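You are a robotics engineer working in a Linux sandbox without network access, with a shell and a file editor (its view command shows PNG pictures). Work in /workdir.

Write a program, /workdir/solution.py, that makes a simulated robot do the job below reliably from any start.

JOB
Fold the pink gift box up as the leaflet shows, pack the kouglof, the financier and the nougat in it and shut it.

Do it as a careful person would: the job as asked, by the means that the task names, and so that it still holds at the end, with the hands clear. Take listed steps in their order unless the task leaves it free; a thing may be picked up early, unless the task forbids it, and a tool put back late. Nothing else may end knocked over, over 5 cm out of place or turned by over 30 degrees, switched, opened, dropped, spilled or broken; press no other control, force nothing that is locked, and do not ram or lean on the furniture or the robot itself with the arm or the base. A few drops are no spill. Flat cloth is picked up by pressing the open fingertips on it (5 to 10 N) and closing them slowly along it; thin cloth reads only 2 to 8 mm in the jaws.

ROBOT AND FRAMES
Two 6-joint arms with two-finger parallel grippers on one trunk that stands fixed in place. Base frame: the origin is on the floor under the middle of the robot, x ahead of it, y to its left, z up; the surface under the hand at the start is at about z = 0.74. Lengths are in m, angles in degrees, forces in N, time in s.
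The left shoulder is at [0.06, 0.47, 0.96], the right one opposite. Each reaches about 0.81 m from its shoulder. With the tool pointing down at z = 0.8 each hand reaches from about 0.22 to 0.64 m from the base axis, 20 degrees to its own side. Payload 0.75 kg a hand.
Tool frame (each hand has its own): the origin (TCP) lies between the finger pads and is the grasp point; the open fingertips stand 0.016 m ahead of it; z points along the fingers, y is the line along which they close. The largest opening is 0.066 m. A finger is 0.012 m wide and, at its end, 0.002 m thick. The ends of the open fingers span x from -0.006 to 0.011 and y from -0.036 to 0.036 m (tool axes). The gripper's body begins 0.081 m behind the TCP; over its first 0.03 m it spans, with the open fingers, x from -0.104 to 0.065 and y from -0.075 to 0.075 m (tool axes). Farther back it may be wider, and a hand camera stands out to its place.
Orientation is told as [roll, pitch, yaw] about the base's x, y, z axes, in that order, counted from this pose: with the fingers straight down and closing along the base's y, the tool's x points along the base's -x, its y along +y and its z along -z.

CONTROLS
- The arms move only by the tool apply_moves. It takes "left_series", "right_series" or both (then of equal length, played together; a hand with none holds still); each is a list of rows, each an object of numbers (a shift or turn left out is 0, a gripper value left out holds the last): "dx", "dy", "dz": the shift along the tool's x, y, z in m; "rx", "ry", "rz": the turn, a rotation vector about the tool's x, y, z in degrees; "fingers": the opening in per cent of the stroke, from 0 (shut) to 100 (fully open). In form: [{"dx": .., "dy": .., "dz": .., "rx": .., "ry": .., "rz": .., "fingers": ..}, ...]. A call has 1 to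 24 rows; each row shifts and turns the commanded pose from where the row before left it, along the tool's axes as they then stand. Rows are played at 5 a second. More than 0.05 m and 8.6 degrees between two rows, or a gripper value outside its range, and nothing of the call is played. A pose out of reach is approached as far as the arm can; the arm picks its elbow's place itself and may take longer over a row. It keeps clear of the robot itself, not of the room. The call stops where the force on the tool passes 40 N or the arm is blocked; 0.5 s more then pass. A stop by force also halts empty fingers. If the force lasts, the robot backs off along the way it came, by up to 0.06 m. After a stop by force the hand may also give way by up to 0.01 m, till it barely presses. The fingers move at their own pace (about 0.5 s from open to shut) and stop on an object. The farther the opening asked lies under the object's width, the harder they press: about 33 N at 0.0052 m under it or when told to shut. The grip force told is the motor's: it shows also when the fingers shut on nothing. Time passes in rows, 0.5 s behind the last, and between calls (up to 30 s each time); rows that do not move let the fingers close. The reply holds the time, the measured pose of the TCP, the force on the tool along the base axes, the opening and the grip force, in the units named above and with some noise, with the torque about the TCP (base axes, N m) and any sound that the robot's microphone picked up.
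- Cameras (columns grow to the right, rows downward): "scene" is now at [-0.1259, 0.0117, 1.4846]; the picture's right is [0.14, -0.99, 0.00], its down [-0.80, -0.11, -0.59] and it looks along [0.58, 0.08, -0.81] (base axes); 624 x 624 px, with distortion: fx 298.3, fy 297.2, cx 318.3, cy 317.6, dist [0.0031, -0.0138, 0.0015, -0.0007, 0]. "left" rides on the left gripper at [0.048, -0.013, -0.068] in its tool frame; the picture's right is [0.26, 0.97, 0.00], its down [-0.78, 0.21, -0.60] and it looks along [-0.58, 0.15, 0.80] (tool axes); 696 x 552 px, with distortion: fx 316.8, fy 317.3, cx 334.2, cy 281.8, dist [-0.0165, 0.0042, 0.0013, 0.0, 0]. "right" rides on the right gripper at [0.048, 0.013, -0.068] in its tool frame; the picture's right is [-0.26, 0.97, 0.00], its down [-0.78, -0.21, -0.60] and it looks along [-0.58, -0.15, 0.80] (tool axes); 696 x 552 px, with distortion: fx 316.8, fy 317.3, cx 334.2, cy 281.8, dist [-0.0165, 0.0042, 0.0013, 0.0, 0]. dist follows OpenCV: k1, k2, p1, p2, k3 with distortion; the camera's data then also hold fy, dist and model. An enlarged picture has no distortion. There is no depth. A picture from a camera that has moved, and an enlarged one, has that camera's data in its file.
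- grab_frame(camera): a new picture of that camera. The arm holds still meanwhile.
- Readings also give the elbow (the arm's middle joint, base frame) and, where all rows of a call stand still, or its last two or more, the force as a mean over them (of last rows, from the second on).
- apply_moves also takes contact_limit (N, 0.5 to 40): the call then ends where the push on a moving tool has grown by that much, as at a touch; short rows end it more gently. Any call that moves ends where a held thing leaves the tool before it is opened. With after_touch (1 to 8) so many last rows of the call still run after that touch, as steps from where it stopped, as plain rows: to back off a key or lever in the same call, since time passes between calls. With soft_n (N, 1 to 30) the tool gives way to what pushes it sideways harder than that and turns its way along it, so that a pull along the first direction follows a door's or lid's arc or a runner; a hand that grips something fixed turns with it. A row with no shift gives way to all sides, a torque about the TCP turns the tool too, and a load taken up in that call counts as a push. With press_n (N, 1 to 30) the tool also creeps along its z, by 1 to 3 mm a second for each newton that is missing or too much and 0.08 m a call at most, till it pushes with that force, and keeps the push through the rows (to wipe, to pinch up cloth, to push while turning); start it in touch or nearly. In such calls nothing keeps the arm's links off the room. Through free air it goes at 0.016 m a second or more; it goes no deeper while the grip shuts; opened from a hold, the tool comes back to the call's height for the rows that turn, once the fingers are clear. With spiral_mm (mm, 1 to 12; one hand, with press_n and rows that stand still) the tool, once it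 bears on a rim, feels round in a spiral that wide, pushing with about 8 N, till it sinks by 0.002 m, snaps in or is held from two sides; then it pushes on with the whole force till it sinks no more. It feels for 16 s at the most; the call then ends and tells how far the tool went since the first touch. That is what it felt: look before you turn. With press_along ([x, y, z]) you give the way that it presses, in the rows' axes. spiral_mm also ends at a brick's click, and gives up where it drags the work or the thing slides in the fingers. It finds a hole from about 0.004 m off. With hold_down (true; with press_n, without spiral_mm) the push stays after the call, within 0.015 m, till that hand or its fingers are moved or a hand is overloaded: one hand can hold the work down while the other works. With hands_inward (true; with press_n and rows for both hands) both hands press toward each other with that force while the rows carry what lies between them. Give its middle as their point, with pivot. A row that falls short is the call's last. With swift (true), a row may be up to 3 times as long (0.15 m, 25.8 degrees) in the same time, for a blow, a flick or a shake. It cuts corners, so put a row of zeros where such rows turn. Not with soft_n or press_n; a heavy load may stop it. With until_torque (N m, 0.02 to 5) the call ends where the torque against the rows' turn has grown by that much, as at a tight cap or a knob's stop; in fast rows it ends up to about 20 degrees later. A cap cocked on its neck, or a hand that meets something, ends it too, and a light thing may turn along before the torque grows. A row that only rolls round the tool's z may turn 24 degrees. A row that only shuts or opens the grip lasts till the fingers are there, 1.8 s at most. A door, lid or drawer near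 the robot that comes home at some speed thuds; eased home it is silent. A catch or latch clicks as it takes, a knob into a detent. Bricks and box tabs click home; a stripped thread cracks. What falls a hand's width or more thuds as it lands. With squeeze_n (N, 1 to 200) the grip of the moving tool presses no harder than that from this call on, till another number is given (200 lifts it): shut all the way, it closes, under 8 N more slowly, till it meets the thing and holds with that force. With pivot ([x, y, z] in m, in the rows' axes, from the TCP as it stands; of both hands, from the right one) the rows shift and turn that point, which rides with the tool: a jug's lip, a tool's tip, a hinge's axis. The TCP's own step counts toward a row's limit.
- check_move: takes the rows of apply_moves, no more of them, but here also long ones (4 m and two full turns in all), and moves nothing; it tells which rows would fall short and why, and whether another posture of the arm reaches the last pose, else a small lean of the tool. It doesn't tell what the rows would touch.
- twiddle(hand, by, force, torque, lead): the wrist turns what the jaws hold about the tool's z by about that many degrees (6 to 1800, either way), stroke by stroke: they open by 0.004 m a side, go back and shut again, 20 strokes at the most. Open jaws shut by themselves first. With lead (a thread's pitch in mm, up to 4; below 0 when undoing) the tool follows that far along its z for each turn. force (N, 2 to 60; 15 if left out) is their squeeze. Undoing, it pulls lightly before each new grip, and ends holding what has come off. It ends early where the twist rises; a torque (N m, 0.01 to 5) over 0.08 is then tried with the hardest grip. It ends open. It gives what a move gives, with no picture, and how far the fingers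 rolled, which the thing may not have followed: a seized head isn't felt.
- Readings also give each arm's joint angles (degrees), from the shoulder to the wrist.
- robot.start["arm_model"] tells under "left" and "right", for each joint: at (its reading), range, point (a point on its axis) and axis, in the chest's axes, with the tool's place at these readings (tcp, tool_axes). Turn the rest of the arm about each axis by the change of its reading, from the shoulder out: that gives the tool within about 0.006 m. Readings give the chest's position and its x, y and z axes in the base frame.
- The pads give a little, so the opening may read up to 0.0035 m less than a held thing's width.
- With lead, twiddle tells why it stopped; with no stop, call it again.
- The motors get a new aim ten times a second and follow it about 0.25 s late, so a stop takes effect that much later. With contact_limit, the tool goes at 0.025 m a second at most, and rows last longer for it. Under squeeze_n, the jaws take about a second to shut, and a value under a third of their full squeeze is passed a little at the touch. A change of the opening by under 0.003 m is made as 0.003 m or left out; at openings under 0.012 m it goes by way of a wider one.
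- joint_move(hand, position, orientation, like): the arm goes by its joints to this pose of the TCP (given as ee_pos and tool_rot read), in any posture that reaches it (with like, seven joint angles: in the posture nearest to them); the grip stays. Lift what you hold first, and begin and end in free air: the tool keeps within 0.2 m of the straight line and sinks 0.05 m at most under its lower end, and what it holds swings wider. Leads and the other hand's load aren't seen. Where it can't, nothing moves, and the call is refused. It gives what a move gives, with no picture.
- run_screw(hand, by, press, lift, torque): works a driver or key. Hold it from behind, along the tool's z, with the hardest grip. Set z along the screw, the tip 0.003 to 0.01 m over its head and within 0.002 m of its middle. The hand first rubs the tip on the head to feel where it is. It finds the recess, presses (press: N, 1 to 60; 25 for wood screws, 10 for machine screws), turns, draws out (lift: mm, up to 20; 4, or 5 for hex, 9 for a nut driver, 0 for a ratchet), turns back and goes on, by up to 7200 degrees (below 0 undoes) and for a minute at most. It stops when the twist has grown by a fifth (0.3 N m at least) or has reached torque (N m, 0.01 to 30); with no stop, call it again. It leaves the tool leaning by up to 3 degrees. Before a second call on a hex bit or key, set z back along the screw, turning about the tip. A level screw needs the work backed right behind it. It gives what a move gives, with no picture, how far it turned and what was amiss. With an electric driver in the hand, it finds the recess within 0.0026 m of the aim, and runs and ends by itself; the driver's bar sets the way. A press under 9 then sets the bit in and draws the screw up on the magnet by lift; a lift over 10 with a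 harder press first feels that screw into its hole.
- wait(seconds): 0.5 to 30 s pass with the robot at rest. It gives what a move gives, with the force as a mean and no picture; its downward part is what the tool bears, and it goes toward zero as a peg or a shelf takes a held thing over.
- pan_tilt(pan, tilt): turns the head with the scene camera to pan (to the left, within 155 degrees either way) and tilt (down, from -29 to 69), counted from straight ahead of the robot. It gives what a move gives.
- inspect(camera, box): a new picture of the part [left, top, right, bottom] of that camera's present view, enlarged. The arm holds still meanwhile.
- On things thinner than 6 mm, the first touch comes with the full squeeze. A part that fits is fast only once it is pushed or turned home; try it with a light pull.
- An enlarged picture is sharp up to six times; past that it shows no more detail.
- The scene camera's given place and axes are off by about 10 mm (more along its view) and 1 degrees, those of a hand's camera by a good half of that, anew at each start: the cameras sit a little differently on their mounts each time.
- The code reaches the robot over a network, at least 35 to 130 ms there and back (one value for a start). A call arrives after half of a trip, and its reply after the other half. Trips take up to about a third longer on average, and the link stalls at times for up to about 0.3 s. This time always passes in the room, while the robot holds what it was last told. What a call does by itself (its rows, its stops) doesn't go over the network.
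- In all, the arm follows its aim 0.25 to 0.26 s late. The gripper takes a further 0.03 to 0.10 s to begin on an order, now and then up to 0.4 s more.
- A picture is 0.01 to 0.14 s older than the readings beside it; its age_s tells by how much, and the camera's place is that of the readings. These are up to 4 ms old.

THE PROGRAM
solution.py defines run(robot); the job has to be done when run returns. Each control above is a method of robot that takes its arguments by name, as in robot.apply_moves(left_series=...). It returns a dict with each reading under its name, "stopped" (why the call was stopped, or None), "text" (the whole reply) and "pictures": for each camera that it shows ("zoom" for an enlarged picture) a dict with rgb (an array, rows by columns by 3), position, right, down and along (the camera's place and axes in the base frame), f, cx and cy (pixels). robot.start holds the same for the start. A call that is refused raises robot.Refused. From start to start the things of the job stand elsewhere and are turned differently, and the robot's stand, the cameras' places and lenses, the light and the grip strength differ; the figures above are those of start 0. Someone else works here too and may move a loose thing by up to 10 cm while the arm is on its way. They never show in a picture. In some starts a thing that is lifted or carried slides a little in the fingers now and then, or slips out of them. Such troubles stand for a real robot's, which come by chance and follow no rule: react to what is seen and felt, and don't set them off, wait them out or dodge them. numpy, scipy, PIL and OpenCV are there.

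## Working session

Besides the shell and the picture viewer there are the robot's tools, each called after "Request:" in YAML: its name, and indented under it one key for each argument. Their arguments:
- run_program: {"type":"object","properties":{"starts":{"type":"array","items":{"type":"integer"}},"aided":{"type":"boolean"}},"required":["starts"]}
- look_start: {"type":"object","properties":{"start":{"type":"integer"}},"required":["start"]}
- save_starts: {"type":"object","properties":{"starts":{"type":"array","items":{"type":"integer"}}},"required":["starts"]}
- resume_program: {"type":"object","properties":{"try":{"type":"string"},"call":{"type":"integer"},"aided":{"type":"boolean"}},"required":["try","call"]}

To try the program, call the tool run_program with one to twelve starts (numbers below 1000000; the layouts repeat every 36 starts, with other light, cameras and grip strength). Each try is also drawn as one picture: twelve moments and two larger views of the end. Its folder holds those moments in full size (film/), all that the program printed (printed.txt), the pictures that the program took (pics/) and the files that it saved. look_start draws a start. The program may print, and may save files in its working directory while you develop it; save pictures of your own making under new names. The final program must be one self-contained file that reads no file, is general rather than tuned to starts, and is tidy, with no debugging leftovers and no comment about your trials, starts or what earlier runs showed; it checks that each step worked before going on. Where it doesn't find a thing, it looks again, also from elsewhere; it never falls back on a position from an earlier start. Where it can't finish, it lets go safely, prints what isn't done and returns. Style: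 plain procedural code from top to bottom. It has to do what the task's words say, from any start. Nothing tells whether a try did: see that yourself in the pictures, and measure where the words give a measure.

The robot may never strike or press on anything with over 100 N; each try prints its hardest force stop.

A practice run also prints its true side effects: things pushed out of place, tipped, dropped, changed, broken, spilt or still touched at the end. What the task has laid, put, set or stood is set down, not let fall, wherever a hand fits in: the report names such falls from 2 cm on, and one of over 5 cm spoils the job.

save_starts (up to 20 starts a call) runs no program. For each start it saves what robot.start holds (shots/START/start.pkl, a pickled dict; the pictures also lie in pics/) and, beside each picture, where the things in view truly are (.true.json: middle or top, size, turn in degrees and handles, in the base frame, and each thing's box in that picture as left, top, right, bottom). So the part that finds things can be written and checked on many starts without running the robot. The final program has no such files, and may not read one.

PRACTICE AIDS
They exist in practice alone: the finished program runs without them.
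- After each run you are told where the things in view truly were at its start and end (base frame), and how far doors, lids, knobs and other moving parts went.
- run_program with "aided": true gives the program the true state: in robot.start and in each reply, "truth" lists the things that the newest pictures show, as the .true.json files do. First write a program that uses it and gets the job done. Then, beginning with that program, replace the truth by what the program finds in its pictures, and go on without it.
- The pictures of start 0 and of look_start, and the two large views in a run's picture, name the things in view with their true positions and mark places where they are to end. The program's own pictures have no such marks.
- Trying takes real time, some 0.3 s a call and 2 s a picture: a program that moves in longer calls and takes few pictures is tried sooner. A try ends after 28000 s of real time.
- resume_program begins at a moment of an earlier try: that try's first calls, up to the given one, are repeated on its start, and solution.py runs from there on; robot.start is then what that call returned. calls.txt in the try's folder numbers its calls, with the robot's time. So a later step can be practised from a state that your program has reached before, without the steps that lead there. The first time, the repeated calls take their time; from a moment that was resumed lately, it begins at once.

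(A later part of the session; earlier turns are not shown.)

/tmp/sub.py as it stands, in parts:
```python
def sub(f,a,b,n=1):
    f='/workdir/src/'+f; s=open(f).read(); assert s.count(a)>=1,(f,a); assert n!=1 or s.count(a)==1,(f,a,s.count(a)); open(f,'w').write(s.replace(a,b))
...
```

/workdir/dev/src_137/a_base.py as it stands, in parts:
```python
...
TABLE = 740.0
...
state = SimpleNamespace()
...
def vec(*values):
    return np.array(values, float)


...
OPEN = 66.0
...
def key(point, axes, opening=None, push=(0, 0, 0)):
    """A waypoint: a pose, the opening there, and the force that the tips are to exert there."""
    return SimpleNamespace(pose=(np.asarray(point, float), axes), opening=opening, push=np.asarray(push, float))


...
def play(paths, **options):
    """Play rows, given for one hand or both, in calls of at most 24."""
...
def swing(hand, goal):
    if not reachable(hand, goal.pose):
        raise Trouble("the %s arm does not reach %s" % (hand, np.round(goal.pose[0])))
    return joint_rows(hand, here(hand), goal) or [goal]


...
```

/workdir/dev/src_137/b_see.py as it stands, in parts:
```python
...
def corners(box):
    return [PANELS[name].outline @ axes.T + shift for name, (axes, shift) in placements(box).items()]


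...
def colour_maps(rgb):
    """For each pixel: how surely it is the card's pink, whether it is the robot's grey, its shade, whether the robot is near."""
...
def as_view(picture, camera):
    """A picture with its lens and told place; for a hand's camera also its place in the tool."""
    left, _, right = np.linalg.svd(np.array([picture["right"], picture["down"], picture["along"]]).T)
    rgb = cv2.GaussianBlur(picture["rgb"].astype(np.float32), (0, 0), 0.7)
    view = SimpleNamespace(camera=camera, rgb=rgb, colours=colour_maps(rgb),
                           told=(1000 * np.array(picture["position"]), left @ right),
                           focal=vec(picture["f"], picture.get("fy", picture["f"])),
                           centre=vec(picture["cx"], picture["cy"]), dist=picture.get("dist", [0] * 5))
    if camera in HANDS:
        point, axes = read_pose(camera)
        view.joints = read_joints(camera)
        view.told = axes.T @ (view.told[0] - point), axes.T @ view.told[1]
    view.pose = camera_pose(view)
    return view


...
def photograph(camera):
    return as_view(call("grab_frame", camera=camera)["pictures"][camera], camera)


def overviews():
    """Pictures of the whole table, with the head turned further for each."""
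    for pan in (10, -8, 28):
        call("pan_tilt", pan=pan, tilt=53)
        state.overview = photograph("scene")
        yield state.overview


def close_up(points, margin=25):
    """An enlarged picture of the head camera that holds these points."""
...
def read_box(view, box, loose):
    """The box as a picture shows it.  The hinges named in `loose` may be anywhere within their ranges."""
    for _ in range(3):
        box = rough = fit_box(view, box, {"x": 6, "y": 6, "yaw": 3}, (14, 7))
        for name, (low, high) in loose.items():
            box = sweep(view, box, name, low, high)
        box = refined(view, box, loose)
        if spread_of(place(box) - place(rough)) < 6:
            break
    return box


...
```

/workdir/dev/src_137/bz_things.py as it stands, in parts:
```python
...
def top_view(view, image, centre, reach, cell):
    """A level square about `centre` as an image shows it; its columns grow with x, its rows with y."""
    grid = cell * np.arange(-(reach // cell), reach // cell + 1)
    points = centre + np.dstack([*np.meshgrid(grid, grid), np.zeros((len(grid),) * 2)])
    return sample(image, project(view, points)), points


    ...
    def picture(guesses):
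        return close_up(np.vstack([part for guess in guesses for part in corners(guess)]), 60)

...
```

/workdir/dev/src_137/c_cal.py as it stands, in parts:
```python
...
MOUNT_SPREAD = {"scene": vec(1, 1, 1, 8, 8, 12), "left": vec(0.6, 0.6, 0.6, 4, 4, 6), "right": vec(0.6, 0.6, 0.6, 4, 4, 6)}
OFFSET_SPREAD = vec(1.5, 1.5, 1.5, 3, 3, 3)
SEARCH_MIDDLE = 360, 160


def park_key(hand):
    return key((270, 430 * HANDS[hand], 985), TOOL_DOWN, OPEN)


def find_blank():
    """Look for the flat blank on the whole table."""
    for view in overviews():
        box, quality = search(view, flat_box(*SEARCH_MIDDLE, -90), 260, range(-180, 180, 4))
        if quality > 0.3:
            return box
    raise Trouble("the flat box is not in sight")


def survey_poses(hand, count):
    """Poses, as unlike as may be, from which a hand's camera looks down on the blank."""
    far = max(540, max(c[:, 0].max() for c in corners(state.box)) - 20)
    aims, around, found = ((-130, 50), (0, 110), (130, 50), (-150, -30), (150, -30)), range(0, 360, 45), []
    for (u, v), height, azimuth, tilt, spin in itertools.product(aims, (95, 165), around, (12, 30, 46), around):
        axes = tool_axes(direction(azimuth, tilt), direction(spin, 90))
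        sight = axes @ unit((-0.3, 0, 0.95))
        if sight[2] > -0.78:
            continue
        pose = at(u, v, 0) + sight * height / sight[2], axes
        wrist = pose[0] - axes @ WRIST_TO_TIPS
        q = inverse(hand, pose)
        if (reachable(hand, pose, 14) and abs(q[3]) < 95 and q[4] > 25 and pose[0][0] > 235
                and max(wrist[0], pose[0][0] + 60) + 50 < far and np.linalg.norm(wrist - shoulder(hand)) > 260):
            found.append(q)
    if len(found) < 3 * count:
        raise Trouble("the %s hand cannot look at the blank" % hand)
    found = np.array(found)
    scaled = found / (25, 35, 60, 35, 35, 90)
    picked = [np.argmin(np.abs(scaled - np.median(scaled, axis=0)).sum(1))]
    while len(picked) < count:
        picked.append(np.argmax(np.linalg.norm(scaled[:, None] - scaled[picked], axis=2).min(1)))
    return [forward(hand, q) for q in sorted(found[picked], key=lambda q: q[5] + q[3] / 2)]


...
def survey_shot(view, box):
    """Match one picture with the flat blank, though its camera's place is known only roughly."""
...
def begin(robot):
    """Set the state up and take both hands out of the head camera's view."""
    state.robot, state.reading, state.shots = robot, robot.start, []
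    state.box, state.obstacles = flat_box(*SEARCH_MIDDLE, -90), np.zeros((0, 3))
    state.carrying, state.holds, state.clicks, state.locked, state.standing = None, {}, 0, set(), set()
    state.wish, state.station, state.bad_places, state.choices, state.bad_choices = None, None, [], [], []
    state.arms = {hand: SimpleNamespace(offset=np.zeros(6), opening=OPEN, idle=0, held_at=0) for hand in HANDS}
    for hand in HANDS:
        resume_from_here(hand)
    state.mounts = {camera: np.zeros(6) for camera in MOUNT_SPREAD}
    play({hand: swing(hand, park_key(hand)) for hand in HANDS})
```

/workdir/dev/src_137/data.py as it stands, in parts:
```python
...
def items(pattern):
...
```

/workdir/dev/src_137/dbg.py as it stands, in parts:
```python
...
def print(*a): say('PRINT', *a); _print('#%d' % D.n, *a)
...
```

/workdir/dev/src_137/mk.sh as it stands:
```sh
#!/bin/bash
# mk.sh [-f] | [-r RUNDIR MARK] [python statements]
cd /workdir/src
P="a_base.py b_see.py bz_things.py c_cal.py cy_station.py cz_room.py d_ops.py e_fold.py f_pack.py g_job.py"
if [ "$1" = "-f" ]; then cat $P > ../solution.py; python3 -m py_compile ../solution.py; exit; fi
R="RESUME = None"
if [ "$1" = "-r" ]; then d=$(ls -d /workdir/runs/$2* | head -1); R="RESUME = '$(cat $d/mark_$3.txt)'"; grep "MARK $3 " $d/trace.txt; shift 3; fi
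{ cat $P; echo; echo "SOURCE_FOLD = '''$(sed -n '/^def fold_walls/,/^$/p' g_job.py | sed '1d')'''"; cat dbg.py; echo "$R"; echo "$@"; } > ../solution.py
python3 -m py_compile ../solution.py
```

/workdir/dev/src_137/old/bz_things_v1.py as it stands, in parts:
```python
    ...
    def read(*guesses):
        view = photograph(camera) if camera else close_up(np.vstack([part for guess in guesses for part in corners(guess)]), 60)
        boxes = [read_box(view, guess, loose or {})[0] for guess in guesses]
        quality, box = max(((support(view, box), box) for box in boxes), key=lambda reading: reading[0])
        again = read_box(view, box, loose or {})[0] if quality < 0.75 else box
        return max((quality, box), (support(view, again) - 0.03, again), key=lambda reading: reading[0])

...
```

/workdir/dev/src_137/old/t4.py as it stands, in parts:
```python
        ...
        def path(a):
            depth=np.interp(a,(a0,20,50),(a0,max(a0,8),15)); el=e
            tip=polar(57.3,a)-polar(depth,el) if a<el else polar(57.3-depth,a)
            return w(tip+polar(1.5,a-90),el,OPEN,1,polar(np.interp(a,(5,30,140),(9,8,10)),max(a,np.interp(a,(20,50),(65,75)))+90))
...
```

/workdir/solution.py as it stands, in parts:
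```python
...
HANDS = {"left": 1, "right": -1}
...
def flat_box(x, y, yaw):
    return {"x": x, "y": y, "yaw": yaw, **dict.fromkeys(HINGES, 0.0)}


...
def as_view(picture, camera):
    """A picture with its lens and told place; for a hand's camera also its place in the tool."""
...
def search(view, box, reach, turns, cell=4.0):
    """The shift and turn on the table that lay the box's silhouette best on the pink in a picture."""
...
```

View /tmp/o.png

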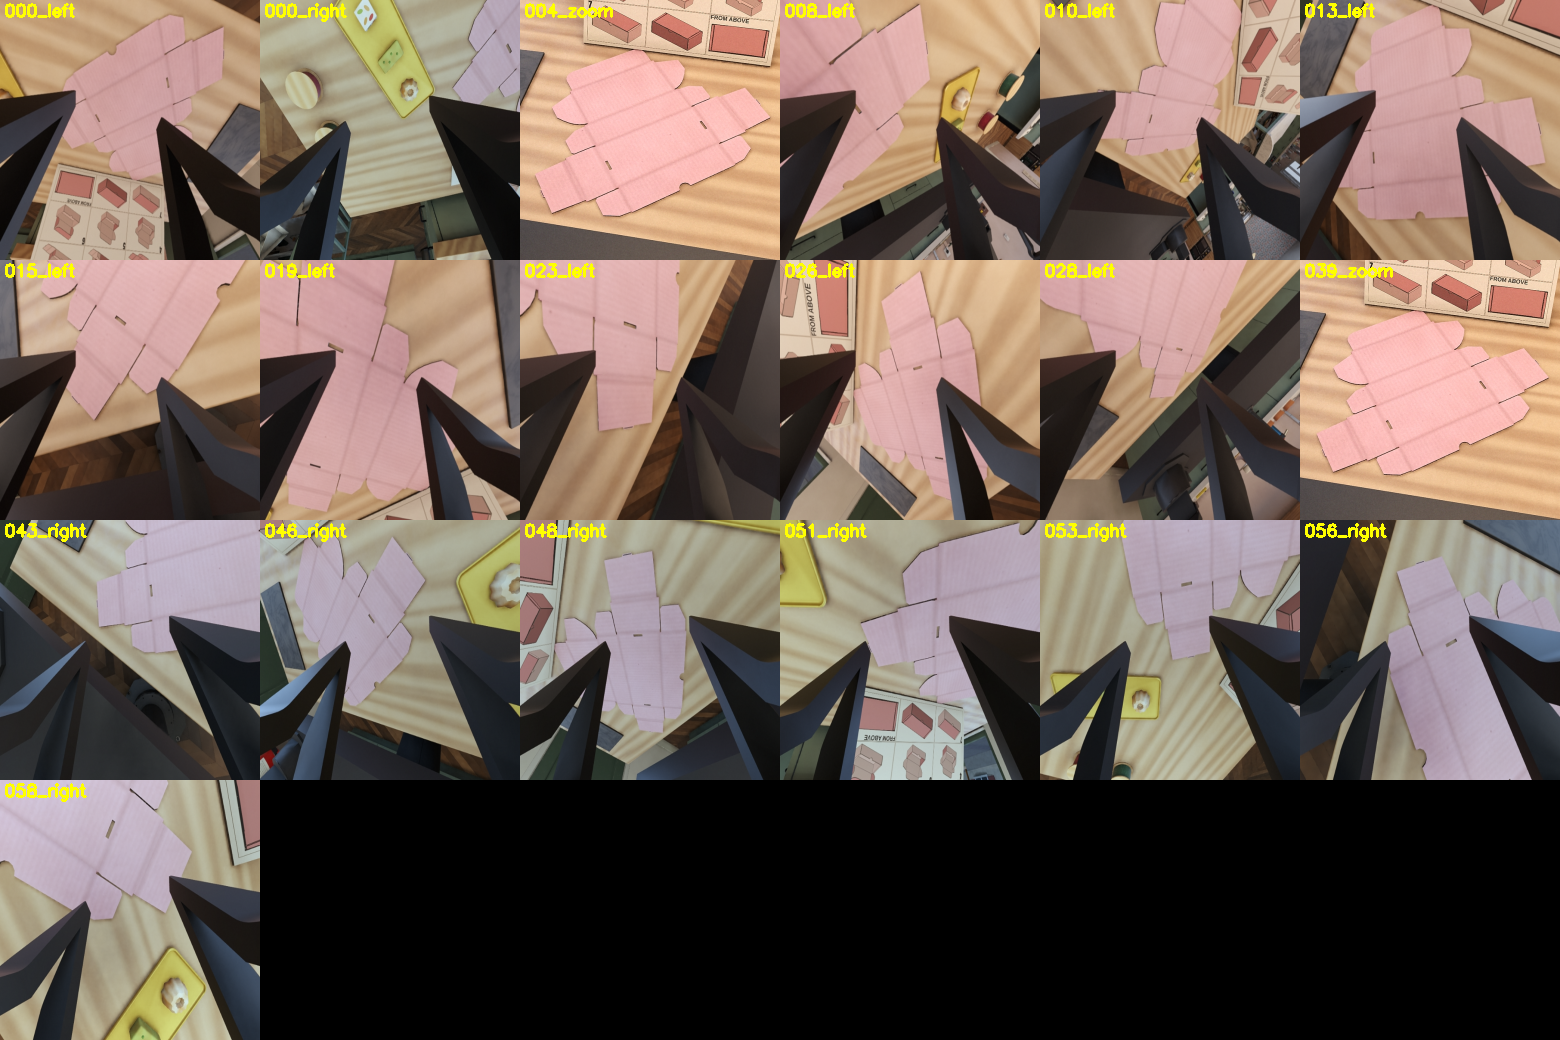

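```bash
cd /workdir/src; cat > /tmp/cast2.py <<'E'
import glob,cv2,numpy as np,re,os,pickle
seen={}
for d in sorted(glob.glob('/workdir/runs/*_start*'),key=lambda d:int(os.path.basename(d).split('_')[0])):
    n=int(d.split('start')[1])
    if os.path.exists(d+'/pics/000_left.png') and os.path.exists(d+'/pics/003_scene.png'): seen[n]=d
res={}
for n,d in sorted(seen.items()):
    fs=sorted((int(os.path.basename(f).split('_')[0]),f) for f in glob.glob(d+'/pics/*.png'))
    out=[]
    for cam,cnt in (('zoom',1),('left',8),('right',8)):
        use=[f for k,f in fs if k>0 and cam in os.path.basename(f)][:cnt]
        if not use: out.append(None); continue
        px=[]
        for f in use:
            im=cv2.GaussianBlur(cv2.imread(f)[...,::-1].astype(np.float32),(0,0),1.5)[::6,::6].reshape(-1,3)
            px.append(im[im[:,0]>0.6*np.percentile(im[:,0],90)])
        px=np.vstack(px); L=np.log(px+8); rg=L[:,0]-L[:,1]; bg=L[:,2]-L[:,1]; t=bg+0.75*rg
        c=np.percentile(t,[20,80])
        for _ in range(8):
            m=t>c.mean(); c=np.array([np.median(t[~m]),np.median(t[m])])
        out.append([np.median(a[k]) for k in (m,~m) for a in (rg,bg,px[:,1])])
    res[n]=out
    print('%2d'%n,' | '.join('card %5.2f %5.2f %3d wood %5.2f %5.2f %3d'%tuple(o) if o else ' '*41 for o in out))
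for i in range(3):
    a=np.array([r[i] for r in res.values() if r[i]]); print(np.round(np.median(a,0),3),np.round(a.std(0),3),np.round(a.min(0),2),np.round(a.max(0),2), np.round((a[:,:2]-a[:,3:5]).mean(0),3),np.round((a[:,:2]-a[:,3:5]).std(0),3))
E
python3 /tmp/cast2.py
```

```text
 0 card  0.21 -0.02 183 wood  0.15 -0.21 179 | card  0.14  0.01 197 wood  0.10 -0.19 195 | card  0.18 -0.02 199 wood  0.15 -0.23 194
 1 card  0.25  0.01 159 wood  0.17 -0.17 157 | card  0.19  0.04 182 wood  0.13 -0.18 181 | card  0.19  0.01 168 wood  0.14 -0.24 157
 2 card  0.25  0.02 147 wood  0.17 -0.16 143 | card  0.25  0.04 156 wood  0.18 -0.18 152 | card  0.22  0.04 164 wood  0.17 -0.22 154
 3 card  0.22 -0.02 146 wood  0.14 -0.22 146 | card  0.22 -0.01 176 wood  0.16 -0.25 175 | card  0.26 -0.01 170 wood  0.21 -0.28 161
 4 card  0.19  0.01 156 wood  0.12 -0.20 152 | card  0.18 -0.01 211 wood  0.15 -0.22 198 | card  0.13  0.01 193 wood  0.08 -0.19 181
 5 card  0.19  0.02 187 wood  0.13 -0.20 179 | card  0.23 -0.07 174 wood  0.18 -0.30 164 | card  0.18  0.01 192 wood  0.14 -0.22 182
 6 card  0.26 -0.02 159 wood  0.20 -0.29 146 | card  0.21  0.01 177 wood  0.17 -0.24 166 | card  0.21  0.01 173 wood  0.17 -0.25 163
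 7 card  0.17  0.02 209 wood  0.13 -0.14 201 | card  0.14  0.03 183 wood  0.10 -0.14 176 | card  0.17  0.00 203 wood  0.14 -0.19 192
 8 card  0.23  0.03 179 wood  0.16 -0.13 176 | card  0.24  0.02 177 wood  0.18 -0.17 170 | card  0.17  0.05 194 wood  0.12 -0.15 187
 9 card  0.16  0.01 193 wood  0.10 -0.14 192 | card  0.17  0.01 188 wood  0.12 -0.19 184 | card  0.21 -0.01 200 wood  0.19 -0.25 177
11 card  0.23  0.03 170 wood  0.13 -0.15 170 | card  0.22  0.02 149 wood  0.15 -0.22 143 | card  0.25  0.02 158 wood  0.19 -0.22 149
12 card  0.20  0.03 167 wood  0.14 -0.17 160 | card  0.20  0.05 180 wood  0.14 -0.16 176 | card  0.17  0.04 177 wood  0.12 -0.17 172
13 card  0.18  0.01 174 wood  0.13 -0.22 167 | card  0.22 -0.02 165 wood  0.18 -0.25 164 | card  0.21 -0.02 187 wood  0.17 -0.23 181
14 card  0.29  0.00 181 wood  0.20 -0.17 175 | card  0.19  0.04 146 wood  0.15 -0.17 138 | card  0.24  0.01 175 wood  0.19 -0.19 163
15 card  0.20  0.03 179 wood  0.12 -0.12 175 | card  0.19  0.03 171 wood  0.14 -0.21 161 | card  0.25 -0.01 172 wood  0.21 -0.27 158
16 card  0.19  0.07 201 wood  0.11 -0.06 198 | card  0.09  0.06 194 wood  0.05 -0.12 184 | card  0.16  0.04 185 wood  0.13 -0.14 178
17 card  0.18  0.03 205 wood  0.11 -0.14 202 | card  0.23  0.03 159 wood  0.15 -0.18 157 | card  0.24  0.01 158 wood  0.19 -0.24 145
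18 card  0.23  0.03 184 wood  0.14 -0.15 181 | card  0.22  0.01 158 wood  0.15 -0.20 158 | card  0.13  0.08 194 wood  0.08 -0.16 181
19 card  0.24  0.01 185 wood  0.16 -0.14 187 | card  0.19  0.01 187 wood  0.14 -0.18 184 | card  0.18  0.03 185 wood  0.13 -0.16 179
20 card  0.22  0.01 152 wood  0.13 -0.15 153 | card  0.21  0.02 176 wood  0.14 -0.20 176 | card  0.21  0.01 155 wood  0.15 -0.25 150
21 card  0.46 -0.10 158 wood  0.42 -0.29 154 | card  0.17  0.05 197 wood  0.13 -0.13 185 | card  0.17  0.04 203 wood  0.13 -0.15 196
22 card  0.22  0.01 166 wood  0.15 -0.17 161 | card  0.25  0.01 154 wood  0.19 -0.24 148 | card  0.23  0.02 163 wood  0.17 -0.22 157
23 card  0.20  0.02 185 wood  0.15 -0.16 178 | card  0.14  0.04 195 wood  0.09 -0.12 186 | card  0.14  0.05 193 wood  0.09 -0.11 187
24 card  0.26 -0.02 159 wood  0.20 -0.23 153 | card  0.25 -0.00 172 wood  0.19 -0.23 170 | card  0.24  0.00 175 wood  0.18 -0.23 172
25 card  0.24  0.02 166 wood  0.17 -0.13 163 | card  0.19  0.02 188 wood  0.15 -0.20 184 | card  0.20  0.03 177 wood  0.17 -0.19 170
26 card  0.24 -0.02 183 wood  0.18 -0.24 180 | card  0.26  0.01 163 wood  0.19 -0.20 163 | card  0.26 -0.01 159 wood  0.20 -0.25 158
27 card  0.21 -0.01 177 wood  0.14 -0.18 171 | card  0.23 -0.01 172 wood  0.18 -0.21 164 | card  0.16  0.02 187 wood  0.13 -0.21 174
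28 card  0.24  0.02 159 wood  0.18 -0.21 151 | card  0.20  0.02 175 wood  0.15 -0.21 169 | card  0.19  0.04 170 wood  0.15 -0.19 161
29 card  0.22 -0.01 167 wood  0.17 -0.21 163 | card  0.21 -0.00 174 wood  0.15 -0.22 174 | card  0.19  0.02 194 wood  0.14 -0.22 188
30 card  0.20  0.03 166 wood  0.14 -0.15 151 | card  0.20  0.00 177 wood  0.17 -0.22 157 | card  0.19  0.04 167 wood  0.15 -0.18 156
31 card  0.28 -0.02 188 wood  0.20 -0.23 182 | card  0.23 -0.00 167 wood  0.18 -0.23 161 | card  0.08  0.09 167 wood  0.03 -0.15 162
32 card  0.21  0.07 171 wood  0.12 -0.09 170 | card  0.24  0.02 175 wood  0.18 -0.18 173 | card  0.22  0.05 173 wood  0.17 -0.18 162
33 card  0.24 -0.04 174 wood  0.18 -0.24 170 | card  0.06  0.07 191 wood  0.00 -0.15 181 |                                          
34 card  0.25  0.02 165 wood  0.18 -0.14 165 | card  0.14  0.05 169 wood  0.10 -0.14 165 | card  0.15  0.04 185 wood  0.11 -0.14 176
35 card  0.17  0.05 183 wood  0.12 -0.15 175 | card  0.18  0.00 170 wood  0.13 -0.21 163 | card  0.19  0.00 183 wood  0.14 -0.22 177
36 card  0.22  0.03 158 wood  0.14 -0.16 154 | card  0.20  0.05 173 wood  0.14 -0.18 168 | card  0.25 -0.02 159 wood  0.19 -0.27 153
37 card  0.21  0.00 190 wood  0.16 -0.17 184 | card  0.19  0.01 171 wood  0.15 -0.18 168 | card  0.20  0.00 204 wood  0.17 -0.18 196
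38 card  0.25  0.04 142 wood  0.17 -0.15 140 | card  0.20  0.02 177 wood  0.14 -0.18 170 | card  0.21  0.02 186 wood  0.17 -0.21 172
39 card  0.20  0.01 180 wood  0.13 -0.14 178 | card  0.17  0.03 185 wood  0.13 -0.15 182 | card  0.16  0.02 185 wood  0.12 -0.18 175
40 card  0.17  0.06 179 wood  0.09 -0.11 176 | card  0.14  0.05 185 wood  0.10 -0.15 174 | card  0.17  0.04 185 wood  0.12 -0.17 170
41 card  0.18  0.01 193 wood  0.12 -0.14 188 | card  0.13  0.04 194 wood  0.10 -0.11 188 | card  0.12  0.05 201 wood  0.09 -0.12 195
42 card  0.24  0.04 152 wood  0.16 -0.15 143 | card  0.18  0.05 192 wood  0.14 -0.16 182 | card  0.21  0.01 192 wood  0.17 -0.21 177
43 card  0.19  0.04 195 wood  0.12 -0.14 191 | card  0.22  0.03 158 wood  0.16 -0.20 155 | card  0.23  0.06 166 wood  0.19 -0.19 154
44 card  0.19  0.03 185 wood  0.11 -0.11 184 | card  0.16  0.04 175 wood  0.11 -0.15 170 | card  0.19  0.03 177 wood  0.15 -0.18 169
45 card  0.18 -0.02 185 wood  0.14 -0.20 180 | card  0.20 -0.03 181 wood  0.15 -0.23 184 | card  0.17  0.00 194 wood  0.15 -0.22 180
47 card  0.28 -0.05 151 wood  0.21 -0.24 150 | card  0.27 -0.05 156 wood  0.23 -0.30 142 | card  0.22  0.00 160 wood  0.17 -0.26 149
48 card  0.20  0.04 176 wood  0.14 -0.15 168 | card  0.21  0.06 156 wood  0.15 -0.15 150 | card  0.21  0.06 168 wood  0.15 -0.15 160
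49 card  0.20  0.01 197 wood  0.13 -0.18 192 | card  0.15 -0.00 197 wood  0.12 -0.18 190 | card  0.15 -0.00 209 wood  0.12 -0.20 199
50 card  0.27 -0.04 151 wood  0.18 -0.22 148 | card  0.26  0.00 155 wood  0.20 -0.25 151 | card  0.20 -0.01 180 wood  0.16 -0.27 164
51 card  0.24  0.01 173 wood  0.16 -0.15 169 | card  0.23  0.04 169 wood  0.19 -0.22 157 | card  0.22  0.03 169 wood  0.17 -0.24 157
52 card  0.23  0.02 157 wood  0.14 -0.16 156 | card  0.30 -0.02 165 wood  0.25 -0.26 157 | card  0.22  0.01 170 wood  0.17 -0.23 165
53 card  0.23  0.02 178 wood  0.16 -0.15 175 | card  0.24  0.01 176 wood  0.17 -0.20 171 | card  0.22  0.02 161 wood  0.17 -0.22 149
54 card  0.33 -0.03 146 wood  0.24 -0.23 142 | card  0.26 -0.03 144 wood  0.21 -0.29 138 | card  0.25 -0.01 165 wood  0.20 -0.26 159
55 card  0.31 -0.06 140 wood  0.24 -0.26 137 | card  0.28 -0.07 154 wood  0.23 -0.33 148 | card  0.26 -0.04 148 wood  0.21 -0.30 144
56 card  0.26 -0.01 155 wood  0.18 -0.20 155 | card  0.22 -0.02 169 wood  0.16 -0.25 168 | card  0.21 -0.01 183 wood  0.17 -0.27 177
57 card  0.16  0.08 176 wood  0.09 -0.07 169 | card  0.13  0.05 203 wood  0.09 -0.13 190 | card  0.13  0.04 202 wood  0.09 -0.13 192
58 card  0.18  0.06 177 wood  0.09 -0.07 175 | card  0.15  0.07 191 wood  0.09 -0.11 182 | card  0.14  0.07 186 wood  0.10 -0.12 172
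59 card  0.15  0.05 167 wood  0.07 -0.15 165 | card  0.25  0.02 183 wood  0.19 -0.20 177 | card  0.26 -0.01 157 wood  0.20 -0.24 156
60 card  0.20  0.05 167 wood  0.11 -0.10 169 | card  0.23 -0.02 184 wood  0.16 -0.24 177 | card  0.26  0.01 157 wood  0.21 -0.26 153
61 card  0.16  0.01 209 wood  0.11 -0.12 206 | card  0.16 -0.00 202 wood  0.13 -0.18 196 | card  0.16 -0.00 196 wood  0.14 -0.20 184
62 card  0.29 -0.01 170 wood  0.23 -0.24 166 | card  0.23  0.04 170 wood  0.16 -0.19 174 | card  0.23  0.04 152 wood  0.18 -0.22 144
63 card  0.29 -0.03 158 wood  0.20 -0.21 156 | card  0.22  0.01 170 wood  0.16 -0.22 167 | card  0.26 -0.01 188 wood  0.22 -0.26 177
65 card  0.15  0.01 199 wood  0.11 -0.14 195 | card  0.21 -0.01 185 wood  0.16 -0.22 184 | card  0.14  0.02 185 wood  0.10 -0.19 184
[ 2.22000e-01  1.30000e-02  1.74453e+02  1.41000e-01 -1.56000e-01
  1.69661e+02] [ 0.05   0.033 16.682  0.051  0.05  16.675] [ 1.5000e-01 -1.0000e-01  1.4061e+02  7.0000e-02 -2.9000e-01  1.3769e+02] [ 4.6000e-01  8.0000e-02  2.0941e+02  4.2000e-01 -6.0000e-02  2.0692e+02] [0.07 0.18] [0.014 0.027]
[ 2.08000e-01  1.60000e-02  1.75441e+02  1.52000e-01 -1.98000e-01
  1.70658e+02] [ 0.046  0.03  14.709  0.041  0.046 14.313] [ 6.0000e-02 -7.0000e-02  1.4438e+02  0.0000e+00 -3.3000e-01  1.3803e+02] [ 3.0000e-01  7.0000e-02  2.1111e+02  2.5000e-01 -1.1000e-01  1.9857e+02] [0.052 0.213] [0.011 0.025]
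[ 2.02000e-01  1.50000e-02  1.79336e+02  1.56000e-01 -2.15000e-01
  1.71349e+02] [ 0.041  0.026 15.269  0.038  0.044 14.634] [ 8.0000e-02 -4.0000e-02  1.4808e+02  3.0000e-02 -3.0000e-01  1.4439e+02] [ 2.6000e-01  9.0000e-02  2.0959e+02  2.2000e-01 -1.1000e-01  1.9902e+02] [0.045 0.226] [0.009 0.028]
```

```bash
cd /workdir/src; cat /tmp/sub.py; cat > /tmp/e1.py <<'E'
exec(open('/tmp/sub.py').read())
sub('b_see.py','''    rgb = cv2.GaussianBlur(picture["rgb"].astype(np.float32), (0, 0), 0.7)
''','''    rgb = cv2.GaussianBlur(picture["rgb"].astype(np.float32), (0, 0), 0.7) * state.gains[camera]
''')
sub('c_cal.py','''def find_blank():
    """Look for the flat blank on the whole table."""
    for view in overviews():
''','''def balance(views):
    """Take a strong colour cast out of these and all later pictures of a camera, going by the card's pink."""
    rgb = np.vstack([top_view(view, view.rgb, vec(*SEARCH_MIDDLE, TABLE), 200, 4)[0].reshape(-1, 3) for view in views])
    red, green, blue = np.log(rgb[rgb[:, 1] >= 0.6 * np.percentile(rgb[:, 1], 95)] + 8).T
    tint = blue - green + 0.75 * (red - green)
    card = np.median(np.c_[red - green, 0 * green, blue - green][tint >= np.percentile(tint, 70)], axis=0)
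    gains = np.float32(np.exp(np.clip(card, *USUAL_PINK) - card))
    state.gains[views[0].camera] *= gains
    for view in views:
        view.rgb *= gains
        view.colours = colour_maps(view.rgb)


def find_blank():
    """Look for the flat blank on the whole table."""
    for view in overviews():
        balance([view])
''')
sub('c_cal.py','''SEARCH_MIDDLE = 360, 160
''','''SEARCH_MIDDLE = 360, 160
USUAL_PINK = (0.18, 0, -0.01), (0.28, 0, 0.045)
''')
sub('c_cal.py','''    for _ in range(3):
        box = state.box = find_blank()
        shots = [survey_shot(close_up(np.vstack(corners(box))), box)]
        for pose in survey_poses(hand, 8):
            play({hand: swing(hand, key(*pose, OPEN)) + [key(*pose, OPEN)]})
            shots.append(survey_shot(photograph(hand), box))
        play({hand: swing(hand, park_key(hand))})
        shots = [shot for shot in shots if shot]
''','''    for count in (8, 11, 14):
        box = state.box = find_blank()
        views = [close_up(np.vstack(corners(box)))]
        for pose in survey_poses(hand, count):
            play({hand: swing(hand, key(*pose, OPEN)) + [key(*pose, OPEN)]})
            views.append(photograph(hand))
        play({hand: swing(hand, park_key(hand))})
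        balance(views[1:])
        shots = [shot for view in views for shot in [survey_shot(view, box)] if shot]
''')
sub('c_cal.py','''    if len(found) < 3 * count:''','''    if len(found) < 2 * count:''')
sub('c_cal.py','''    state.mounts = {camera: np.zeros(6) for camera in MOUNT_SPREAD}
''','''    state.mounts = {camera: np.zeros(6) for camera in MOUNT_SPREAD}
    state.gains = {camera: np.ones(3, np.float32) for camera in MOUNT_SPREAD}
''')
E
python3 /tmp/e1.py; ./mk.sh -f; cat /workdir/runs/137_start33/pics/008_left.json; grep -n "view.rgb\|\.rgb" *.py | grep -v "^dbg\|^data"; cat g_job.py
```

```text
def sub(f,a,b,n=1):
    f='/workdir/src/'+f; s=open(f).read(); assert s.count(a)>=1,(f,a); assert n!=1 or s.count(a)==1,(f,a,s.count(a)); open(f,'w').write(s.replace(a,b))
def between(f,a,b,new):
    f='/workdir/src/'+f; s=open(f).read(); i=s.index(a); j=s.index(b,i+1) if b else len(s); open(f,'w').write(s[:i]+new+s[j:])
{"position": [0.3655, -0.0149, 0.9138], "right": [-0.4111, -0.7742, -0.4813], "down": [-0.8844, 0.2106, 0.4166], "along": [-0.2212, 0.5969, -0.7712], "f": 316.8, "cx": 334.2, "cy": 281.8, "fy": 317.3, "dist": [-0.0165, 0.0042, 0.0013, 0.0, 0], "model": "radial", "age_s": 0.016}b_see.py:195:    size = state.overview.rgb.shape[0]
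bz_things.py:42:    rgb, points = top_view(view, view.rgb, near + Z * height, reach + 44, cell)
bz_things.py:75:        layers, points = top_view(view, np.dstack([view.rgb, view.colours[..., 0]]), vec(450, 100, TABLE), 560, 3)
c_cal.py:17:    rgb = np.vstack([top_view(view, view.rgb, vec(*SEARCH_MIDDLE, TABLE), 200, 4)[0].reshape(-1, 3) for view in views])
c_cal.py:24:        view.rgb *= gains
c_cal.py:25:        view.colours = colour_maps(view.rgb)
f_pack.py:199:        return sample(view.rgb[..., 0], project(view, points)[None])
v1.py:8:    return sample(v.rgb,project(v,np.dstack([gx,gy,np.full_like(gx,z)])))


# ---------------------------------------------------------------- the job

FALLEN = 50


def back_out(hand):
    """Let go of whatever the fingers pinch, and draw the hand back by the first way that is free."""
    start = here(hand)
    start.opening = state.arms[hand].opening = max(start.opening, min(OPEN, gap(hand) + 10) if gap(hand) > 0.8 else 0)
    for length, height in ((70, 15), (30, 60), (50, 0)):
        with contextlib.suppress(Trouble):
            move(hand, *[here(hand)] * 2)
            return move(hand, backed(here(hand), length, height), step=10, squeeze_n=200)


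def withdraw():
    """After a mishap: put back a cake that is still held, and take both hands out of the way."""
    with contextlib.suppress(Trouble):
        if state.carrying:
            set_down(state.carrying.origin)
    state.carrying = None
    for _ in range(3):
        for hand in HANDS:
            if hand not in state.holds and state.arms[hand].aim[0][2] < TABLE + 230:
                back_out(hand)
        with contextlib.suppress(Trouble):
            return clear_hands()
        state.holds.clear()


def keep_place():
    """Bring the box to the place chosen for the present work, unless it is there or its lid overhangs the front wall."""
    for _ in range(4):
        leeway, covered = (20, state.box["lid"] + state.box["flap"] > 55) if "front" in state.standing else (33, False)
        if state.station is None or covered or spread_of(state.station - place()) < leeway:
            return
        if state.box["back"] > 15:
            carry(state.station)
        else:
            slide(state.station, {"right": [(150, 0), (125, 75), (85, -20), (70, 130)],
                                  "left": [(-60, 60), (-85, 0), (-60, 130)]})


def work_at(wish, weights=(2, 1, 12), brink=65, reach=695):
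    """Choose the box's place for the next steps, as near to a wished one as there is room."""
    state.wish = vec(max(wish[0], min(state.front_edge + brink, 400)), *wish[1:]), weights, brink, reach
    state.bad_places, state.bad_choices = [], []
    state.station = station(*state.wish)


def achieve(what, done, step, hinges=None, tries=4, recheck=None):
    """Repeat a step until its result shows, with other stances and at last at another place.

    `hinges` gives the ranges of those that a mishap may leave anywhere.
    """
    for left in range(tries, 0, -1):
        if done():
            return
        if any(state.box[wall] < FALLEN for wall in state.standing):
            raise Trouble("a wall has fallen back")
        if left == 2 < tries and state.wish:
            state.bad_places.append(place())
            state.station = station(*state.wish)
        try:
            state.choices = []
            keep_place()
            step()
            if done():
                return
            clear_hands()
        except Trouble as trouble:
            print("While %s: %s." % (what, trouble))
            state.bad_choices += state.choices[-1:]
            withdraw()
        look(hinges, suspects=HINGES)
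        if recheck:
            recheck()
    if not done():
        raise Trouble(what + " did not work")


def bent(name, angle):
    return lambda: state.box[name] > angle


def get_ready():
    """Calibrate both hands and survey the table."""
    calibrate("left")
    survey_table()
    state.front_edge = min(c[:, 0].min() for c in corners(state.box))
    if np.hypot(*(at(150, 0, 0) - shoulder("right"))[:2]) > 660 or at(150, 0, 0)[0] < 240:
        goal = station(vec(310, 180, state.box["yaw"]), (1, 1, 50))
        achieve("drawing the blank nearer", lambda: np.hypot(*(goal - place())[:2]) < 30,
                lambda: slide(goal, {"left": [(0, 35)]}))
    calibrate("right")


def raise_back():
    def hold_floor():
        hold("right", 85, -20, 25, (-30, -40), (43,), (-90,))

    def tip_flap():
        hold_floor()
        tip_up("left", "flap", ("back", -20, 180), 209.3)

    def lift():
        achieve("tipping the flap up", bent("flap", 11), tip_flap, {"flap": (0, 36)}, 6)
        hold_floor()
        lift_lid()

    def overfold():
        hold_floor()
        overfold_back()

    if "back" in state.standing:
        return
    work_at((np.clip(state.leaflet - 295, 275, 310), 205, -62), (2, 1, 15), 0, np.inf)
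    hinges = {"back": (0, 100), "lid": (-45, 90), "flap": (-25, 36)}
    achieve("lifting the lid", bent("back", 28), lift, hinges)
    achieve("folding the back wall", bent("back", 76), overfold, hinges)
    state.standing.add("back")


def raise_front():
    def tip(name, frame, *how):
        achieve("tipping the %s wall up" % name, bent(name, 11), lambda: tip_up("left", name, frame, *how), {name: (0, 36)}, 6)

    def fold():
        tip("front", ("front", -95, 180, 16), 57.3, 126)
        hold("right", 135, 5, 27, (-15, 0, -30), (30, 36, 41), (-90,))
        fold_front()

    if "front" in state.standing:
        return
    work_at((380, 160, -107), (4, 1, 9))
    for side in ("right", "left"):
        tip(side + " inner", (side + " outer", -28, -90, 16), 120.8)
    achieve("folding the front wall", bent("front", 76), fold, {"front": (0, 100)})
    state.standing.add("front")


def hold_opposite(hand):
    """Hold the box so that this hand can work at the ears and the strip of its side."""
    if hand == "right":
        # The fingers stand right behind the front wall, which would else give way before its ear does.
        hold("left", -30, -36, 25, (180,), (8, 14, 20), (0,), ignore=["front"])
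    else:
        hold("right", 30, 0, 25, (0, -45, -90), (8, 14, 20, 26), (180, 0, -90, 90))


def turn_ear(hand, wall):
    """Fold an ear in, and once more if it stays well short of square; a raised strip shows that it is in."""
    def fold():
        hold_opposite(hand)
        fold_ear(hand, wall)

    name = "%s %s ear" % (hand, wall)
    if state.box[hand + " outer"] > 22:
        return
    achieve("folding the " + name, bent(name, 66), fold, {name: (-30, 105)})
    if state.box[hand + " inner"] < 35:
        with contextlib.suppress(Trouble):
            achieve("squaring the " + name, bent(name, 80), fold, {name: (-30, 105)}, 1)


def raise_strip(hand):
    """Turn both ears of one side in and bend that side's strip up."""
    def bend():
        hold_opposite(hand)
        raise_side(hand)

    turn_ear(hand, "front")
    turn_ear(hand, "back")
    achieve("raising the %s side" % hand, bent(hand + " outer", 22), bend, {hand + " outer": (0, 60), hand + " inner": (0, 90)})


def hold_beside(hand):
    """Hold the box so that this hand can work at its side wall."""
    if hand == "right":
        hold("left", -65, -10, 22, (-135, -90, 180), (14, 8, 20), (0, 45, 90, -45))
    else:
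        hold("right", 50, -5, 22, (0, -25, -45), (8, 14, 20), (90, 180, -90))


def stand_back_wall():
    """Try to stand the back wall upright by either ear, since the ears of a sagging wall stand in the side walls' way."""
    def square():
        hand = next(hands) if state.box["right inner"] < 55 else "left"
        turn_ear(hand, "back")
        hold_beside(hand)
        square_back(hand)

    hands = iter(("right", "left"))
    with contextlib.suppress(Trouble):
        achieve("standing the back wall up", bent("back", 84), square, {"back": (60, 100)}, 2)


def lock_side(hand):
    """Roll a side wall over the ears until its tab clicks into the floor."""
    def lock():
        if not closed():
            if not state.locked:
                stand_back_wall()
            if state.box[hand + " top"] < 30:
                raise_strip(hand)
            hold_beside(hand)
            crease_top(hand)
            if state.box[hand + " outer"] < 25:
                return
        hold_beside(hand)
        roll_over(hand)
        if closed():
            click_home(hand)

    def locked():
        return hand + " outer" in state.locked or state.clicks > clicks and closed()

    clicks, closed = state.clicks, bent(hand + " outer", 80)
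    achieve("locking the %s wall" % hand, locked, lock,
            {hand + " outer": (0, 92), hand + " top": (0, 100), hand + " inner": (0, 120)}, 6)
    angles = {hand + " outer": 89.5, hand + " top": 87, hand + " inner": 92, hand + " front ear": 89.5, hand + " back ear": 89.5}
    if hand == "left":
        angles.update(front=89.6, back=89.6)
    state.box.update(angles)
    state.locked.update(angles)


def fold_wing(hand):
    def fold():
        if hand == "right":
            hold("left", -20, -8, 22, (-135, 180, -90), (8, 14, 0), (180, 90, 0, -90))
        else:
            hold_beside(hand)
        if state.box[hand + " wing"] < 25:
            bend_wing(hand)
        pinch_wing(hand)

    achieve("folding the %s wing" % hand, bent(hand + " wing", 84), fold, {hand + " wing": (0, 125)})


def fold_walls():
    raise_back()
    raise_front()
    work_at((365, 140, -93))
    raise_strip("right")
    work_at((330, 110, -81))
    lock_side("right")
    work_at((330, 110, -97))
    raise_strip("left")
    lock_side("left")
    fold_wing("left")
    fold_wing("right")


def start_over(trouble):
    print("The folding is taken up anew: %s." % trouble)
    withdraw()
    look(suspects=HINGES)
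    state.standing = {wall for wall in state.standing if state.box[wall] >= FALLEN}


def fold_box():
    """Fold the blank up; after a setback, go through the steps again and pass over those whose result still shows."""
    for _ in range(2):
        try:
            return fold_walls()
        except Trouble as trouble:
            start_over(trouble)
    fold_walls()


def pack_cakes():
    """Pack the cakes; one that has fallen into the box is taken up again and set in its place."""
    def packed():
        clear_hands()
        return all([inside_box(find_cake(name).foot) for name in CAKES]) and not state.fallen

    def pack_the_rest():
        fallen, state.fallen = state.fallen, None
        for name in CAKES:
            if name == fallen or not inside_box(state.cakes[name].foot):
                pack(name)

    work_at((315, 50, -42), (3, 1.5, 1.5), 35, np.inf)
    state.cakes, state.fallen = {}, None
    obstacles, state.obstacles = state.obstacles, state.fixtures
    achieve("packing the cakes", packed, pack_the_rest, tries=6)
    state.obstacles = obstacles


def shut_box():
    def bend():
        hold_wall()
        bend_flap("left")

    def tuck():
        achieve("bending the flap", lambda: state.box["flap"] > 36 or state.box["lid"] > 20, bend, hinges)
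        hold_wall()
        shut_lid()

    work_at((335, 110, -85))
    hinges = {"lid": (-50, 93), "flap": (0, 100)}
    for _ in range(3):
        achieve("tucking the flap in", bent("lid", 68), tuck, hinges, recheck=look_at_lid)
        press_lid()
        if state.box["lid"] > 82:
            return clear_hands()
    raise Trouble("the lid does not stay shut")


def run(robot):
    undone = {"folding the box": fold_box, "packing the cakes": pack_cakes, "shutting the box": shut_box}
    try:
        begin(robot)
        get_ready()
        for name, step in list(undone.items()):
            step()
            del undone[name]
        print("The box is folded, packed and shut.")
    except Trouble as trouble:
        print("Not done: %s (%s)." % (", ".join(undone), trouble))
        withdraw()
```

```bash
cd /workdir/src; cat > /tmp/bal.py <<'E'
import glob,json,os,sys,time
exec(open('/workdir/solution.py').read())
seen={}
for d in sorted(glob.glob('/workdir/runs/*_start*'),key=lambda d:int(os.path.basename(d).split('_')[0])):
    n=int(d.split('start')[1])
    if os.path.exists(d+'/pics/000_left.png') and os.path.exists(d+'/pics/003_scene.png'): seen[n]=d
def load(f,g):
    p=json.load(open(f[:-4]+'.json')); im=cv2.imread(f)[...,::-1].astype(float)
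    p['rgb']=np.clip(im*g,0,255).astype('u1'); return as_view(p,'scene')
def test(n,g):
    d=seen[n]; fs=sorted((int(os.path.basename(f).split('_')[0]),f) for f in glob.glob(d+'/pics/*.png'))
    state.mounts={'scene':np.zeros(6)}; state.gains={'scene':np.ones(3,'f4')}
    v=load(d+'/pics/003_scene.png',g); balance([v]); box,q=search(v, flat_box(*SEARCH_MIDDLE, -90), 260, range(-180, 180, 4))
    s='%2d scene %s q %.2f'%(n,np.round(np.log(state.gains['scene']),2)[::2],q)
    z=survey_shot(load([f for k,f in fs if 'zoom' in f][0],g),box); s+=' zoom %d'%(len(z[2][0]) if z else 0)
    for cam in HANDS:
        use=[(k,f) for k,f in fs if k>0 and cam in os.path.basename(f)][:8]
        if not use: continue
        if cam=='right':
            state.gains={'scene':np.ones(3,'f4')}
            v=load([f for k,f in fs if 'scene' in f and k<use[0][0]][-1],g); balance([v]); box,q=search(v, flat_box(*SEARCH_MIDDLE, -90), 260, range(-180, 180, 4))
        state.gains={'scene':np.ones(3,'f4')}
        vs=[load(f,g) for k,f in use]; balance(vs); sh=[survey_shot(v,box) for v in vs]
        s+=' | %s %s %d %d'%(cam,np.round(np.log(state.gains['scene']),2)[::2],sum(map(bool,sh)),sum(len(x[2][0]) for x in sh if x))
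    print(s,flush=True)
for n in eval(sys.argv[1]):
    for g in eval(sys.argv[2]): test(n,np.exp(np.array([g[0],0,g[1]])))
E
(timeout 500 python3 /tmp/bal.py "[31,33,16,21,18,57,55,61]" "[(0,0)]" > /tmp/b1.txt &  timeout 500 python3 /tmp/bal.py "[20,34]" "[(0,0),(-0.25,0.15),(0.2,-0.2),(0,0.2)]" > /tmp/b2.txt; wait); cat /tmp/b1.txt /tmp/b2.txt
```

```text
31 scene [0.1 0. ] q 0.90 zoom 274 | left [0. 0.] 8 1400 | right [ 0.1  -0.05] 8 1383
33 scene [0.   0.02] q 0.79 zoom 213 | left [ 0.11 -0.04] 8 1174
16 scene [ 0.11 -0.  ] q 0.75 zoom 292 | left [ 0.09 -0.02] 8 1499 | right [ 0.01 -0.  ] 8 1352
21 scene [-0.05  0.11] q 0.55 zoom 238 | left [ 0.   -0.01] 8 1197 | right [0. 0.] 8 1279
18 scene [0. 0.] q 0.91 zoom 251 | left [0. 0.] 8 1251 | right [ 0.04 -0.04] 8 1551
57 scene [ 0.07 -0.02] q 0.80 zoom 240 | left [ 0.04 -0.  ] 8 1606 | right [0.04 0.  ] 8 1373
55 scene [0.   0.04] q 0.78 zoom 197 | left [-0.02  0.05] 8 1586 | right [0.   0.03] 8 1294
61 scene [0.07 0.  ] q 0.78 zoom 232 | left [0.01 0.  ] 8 1428 | right [0.01 0.  ] 6 1160
20 scene [0. 0.] q 0.89 zoom 225 | left [0. 0.] 8 1191 | right [0. 0.] 8 1237
20 scene [ 0.22 -0.11] q 0.89 zoom 235 | left [ 0.21 -0.12] 8 1192 | right [ 0.21 -0.11] 8 1241
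20 scene [-0.12  0.17] q 0.89 zoom 226 | left [-0.11  0.16] 8 1193 | right [-0.12  0.17] 8 1291
20 scene [ 0.   -0.16] q 0.89 zoom 225 | left [ 0.   -0.17] 8 1190 | right [ 0.   -0.15] 8 1265
34 scene [0. 0.] q 0.86 zoom 228 | left [ 0.03 -0.01] 8 1156 | right [0.02 0.  ] 7 1405
34 scene [ 0.22 -0.11] q 0.86 zoom 228 | left [ 0.27 -0.15] 8 1151 | right [ 0.26 -0.14] 8 1524
34 scene [0.   0.18] q 0.54 zoom 250 | left [-0.06  0.13] 8 1186 | right [-0.05  0.14] 8 1457
34 scene [ 0.   -0.16] q 0.85 zoom 228 | left [ 0.03 -0.2 ] 8 1159 | right [ 0.02 -0.19] 8 1517
```

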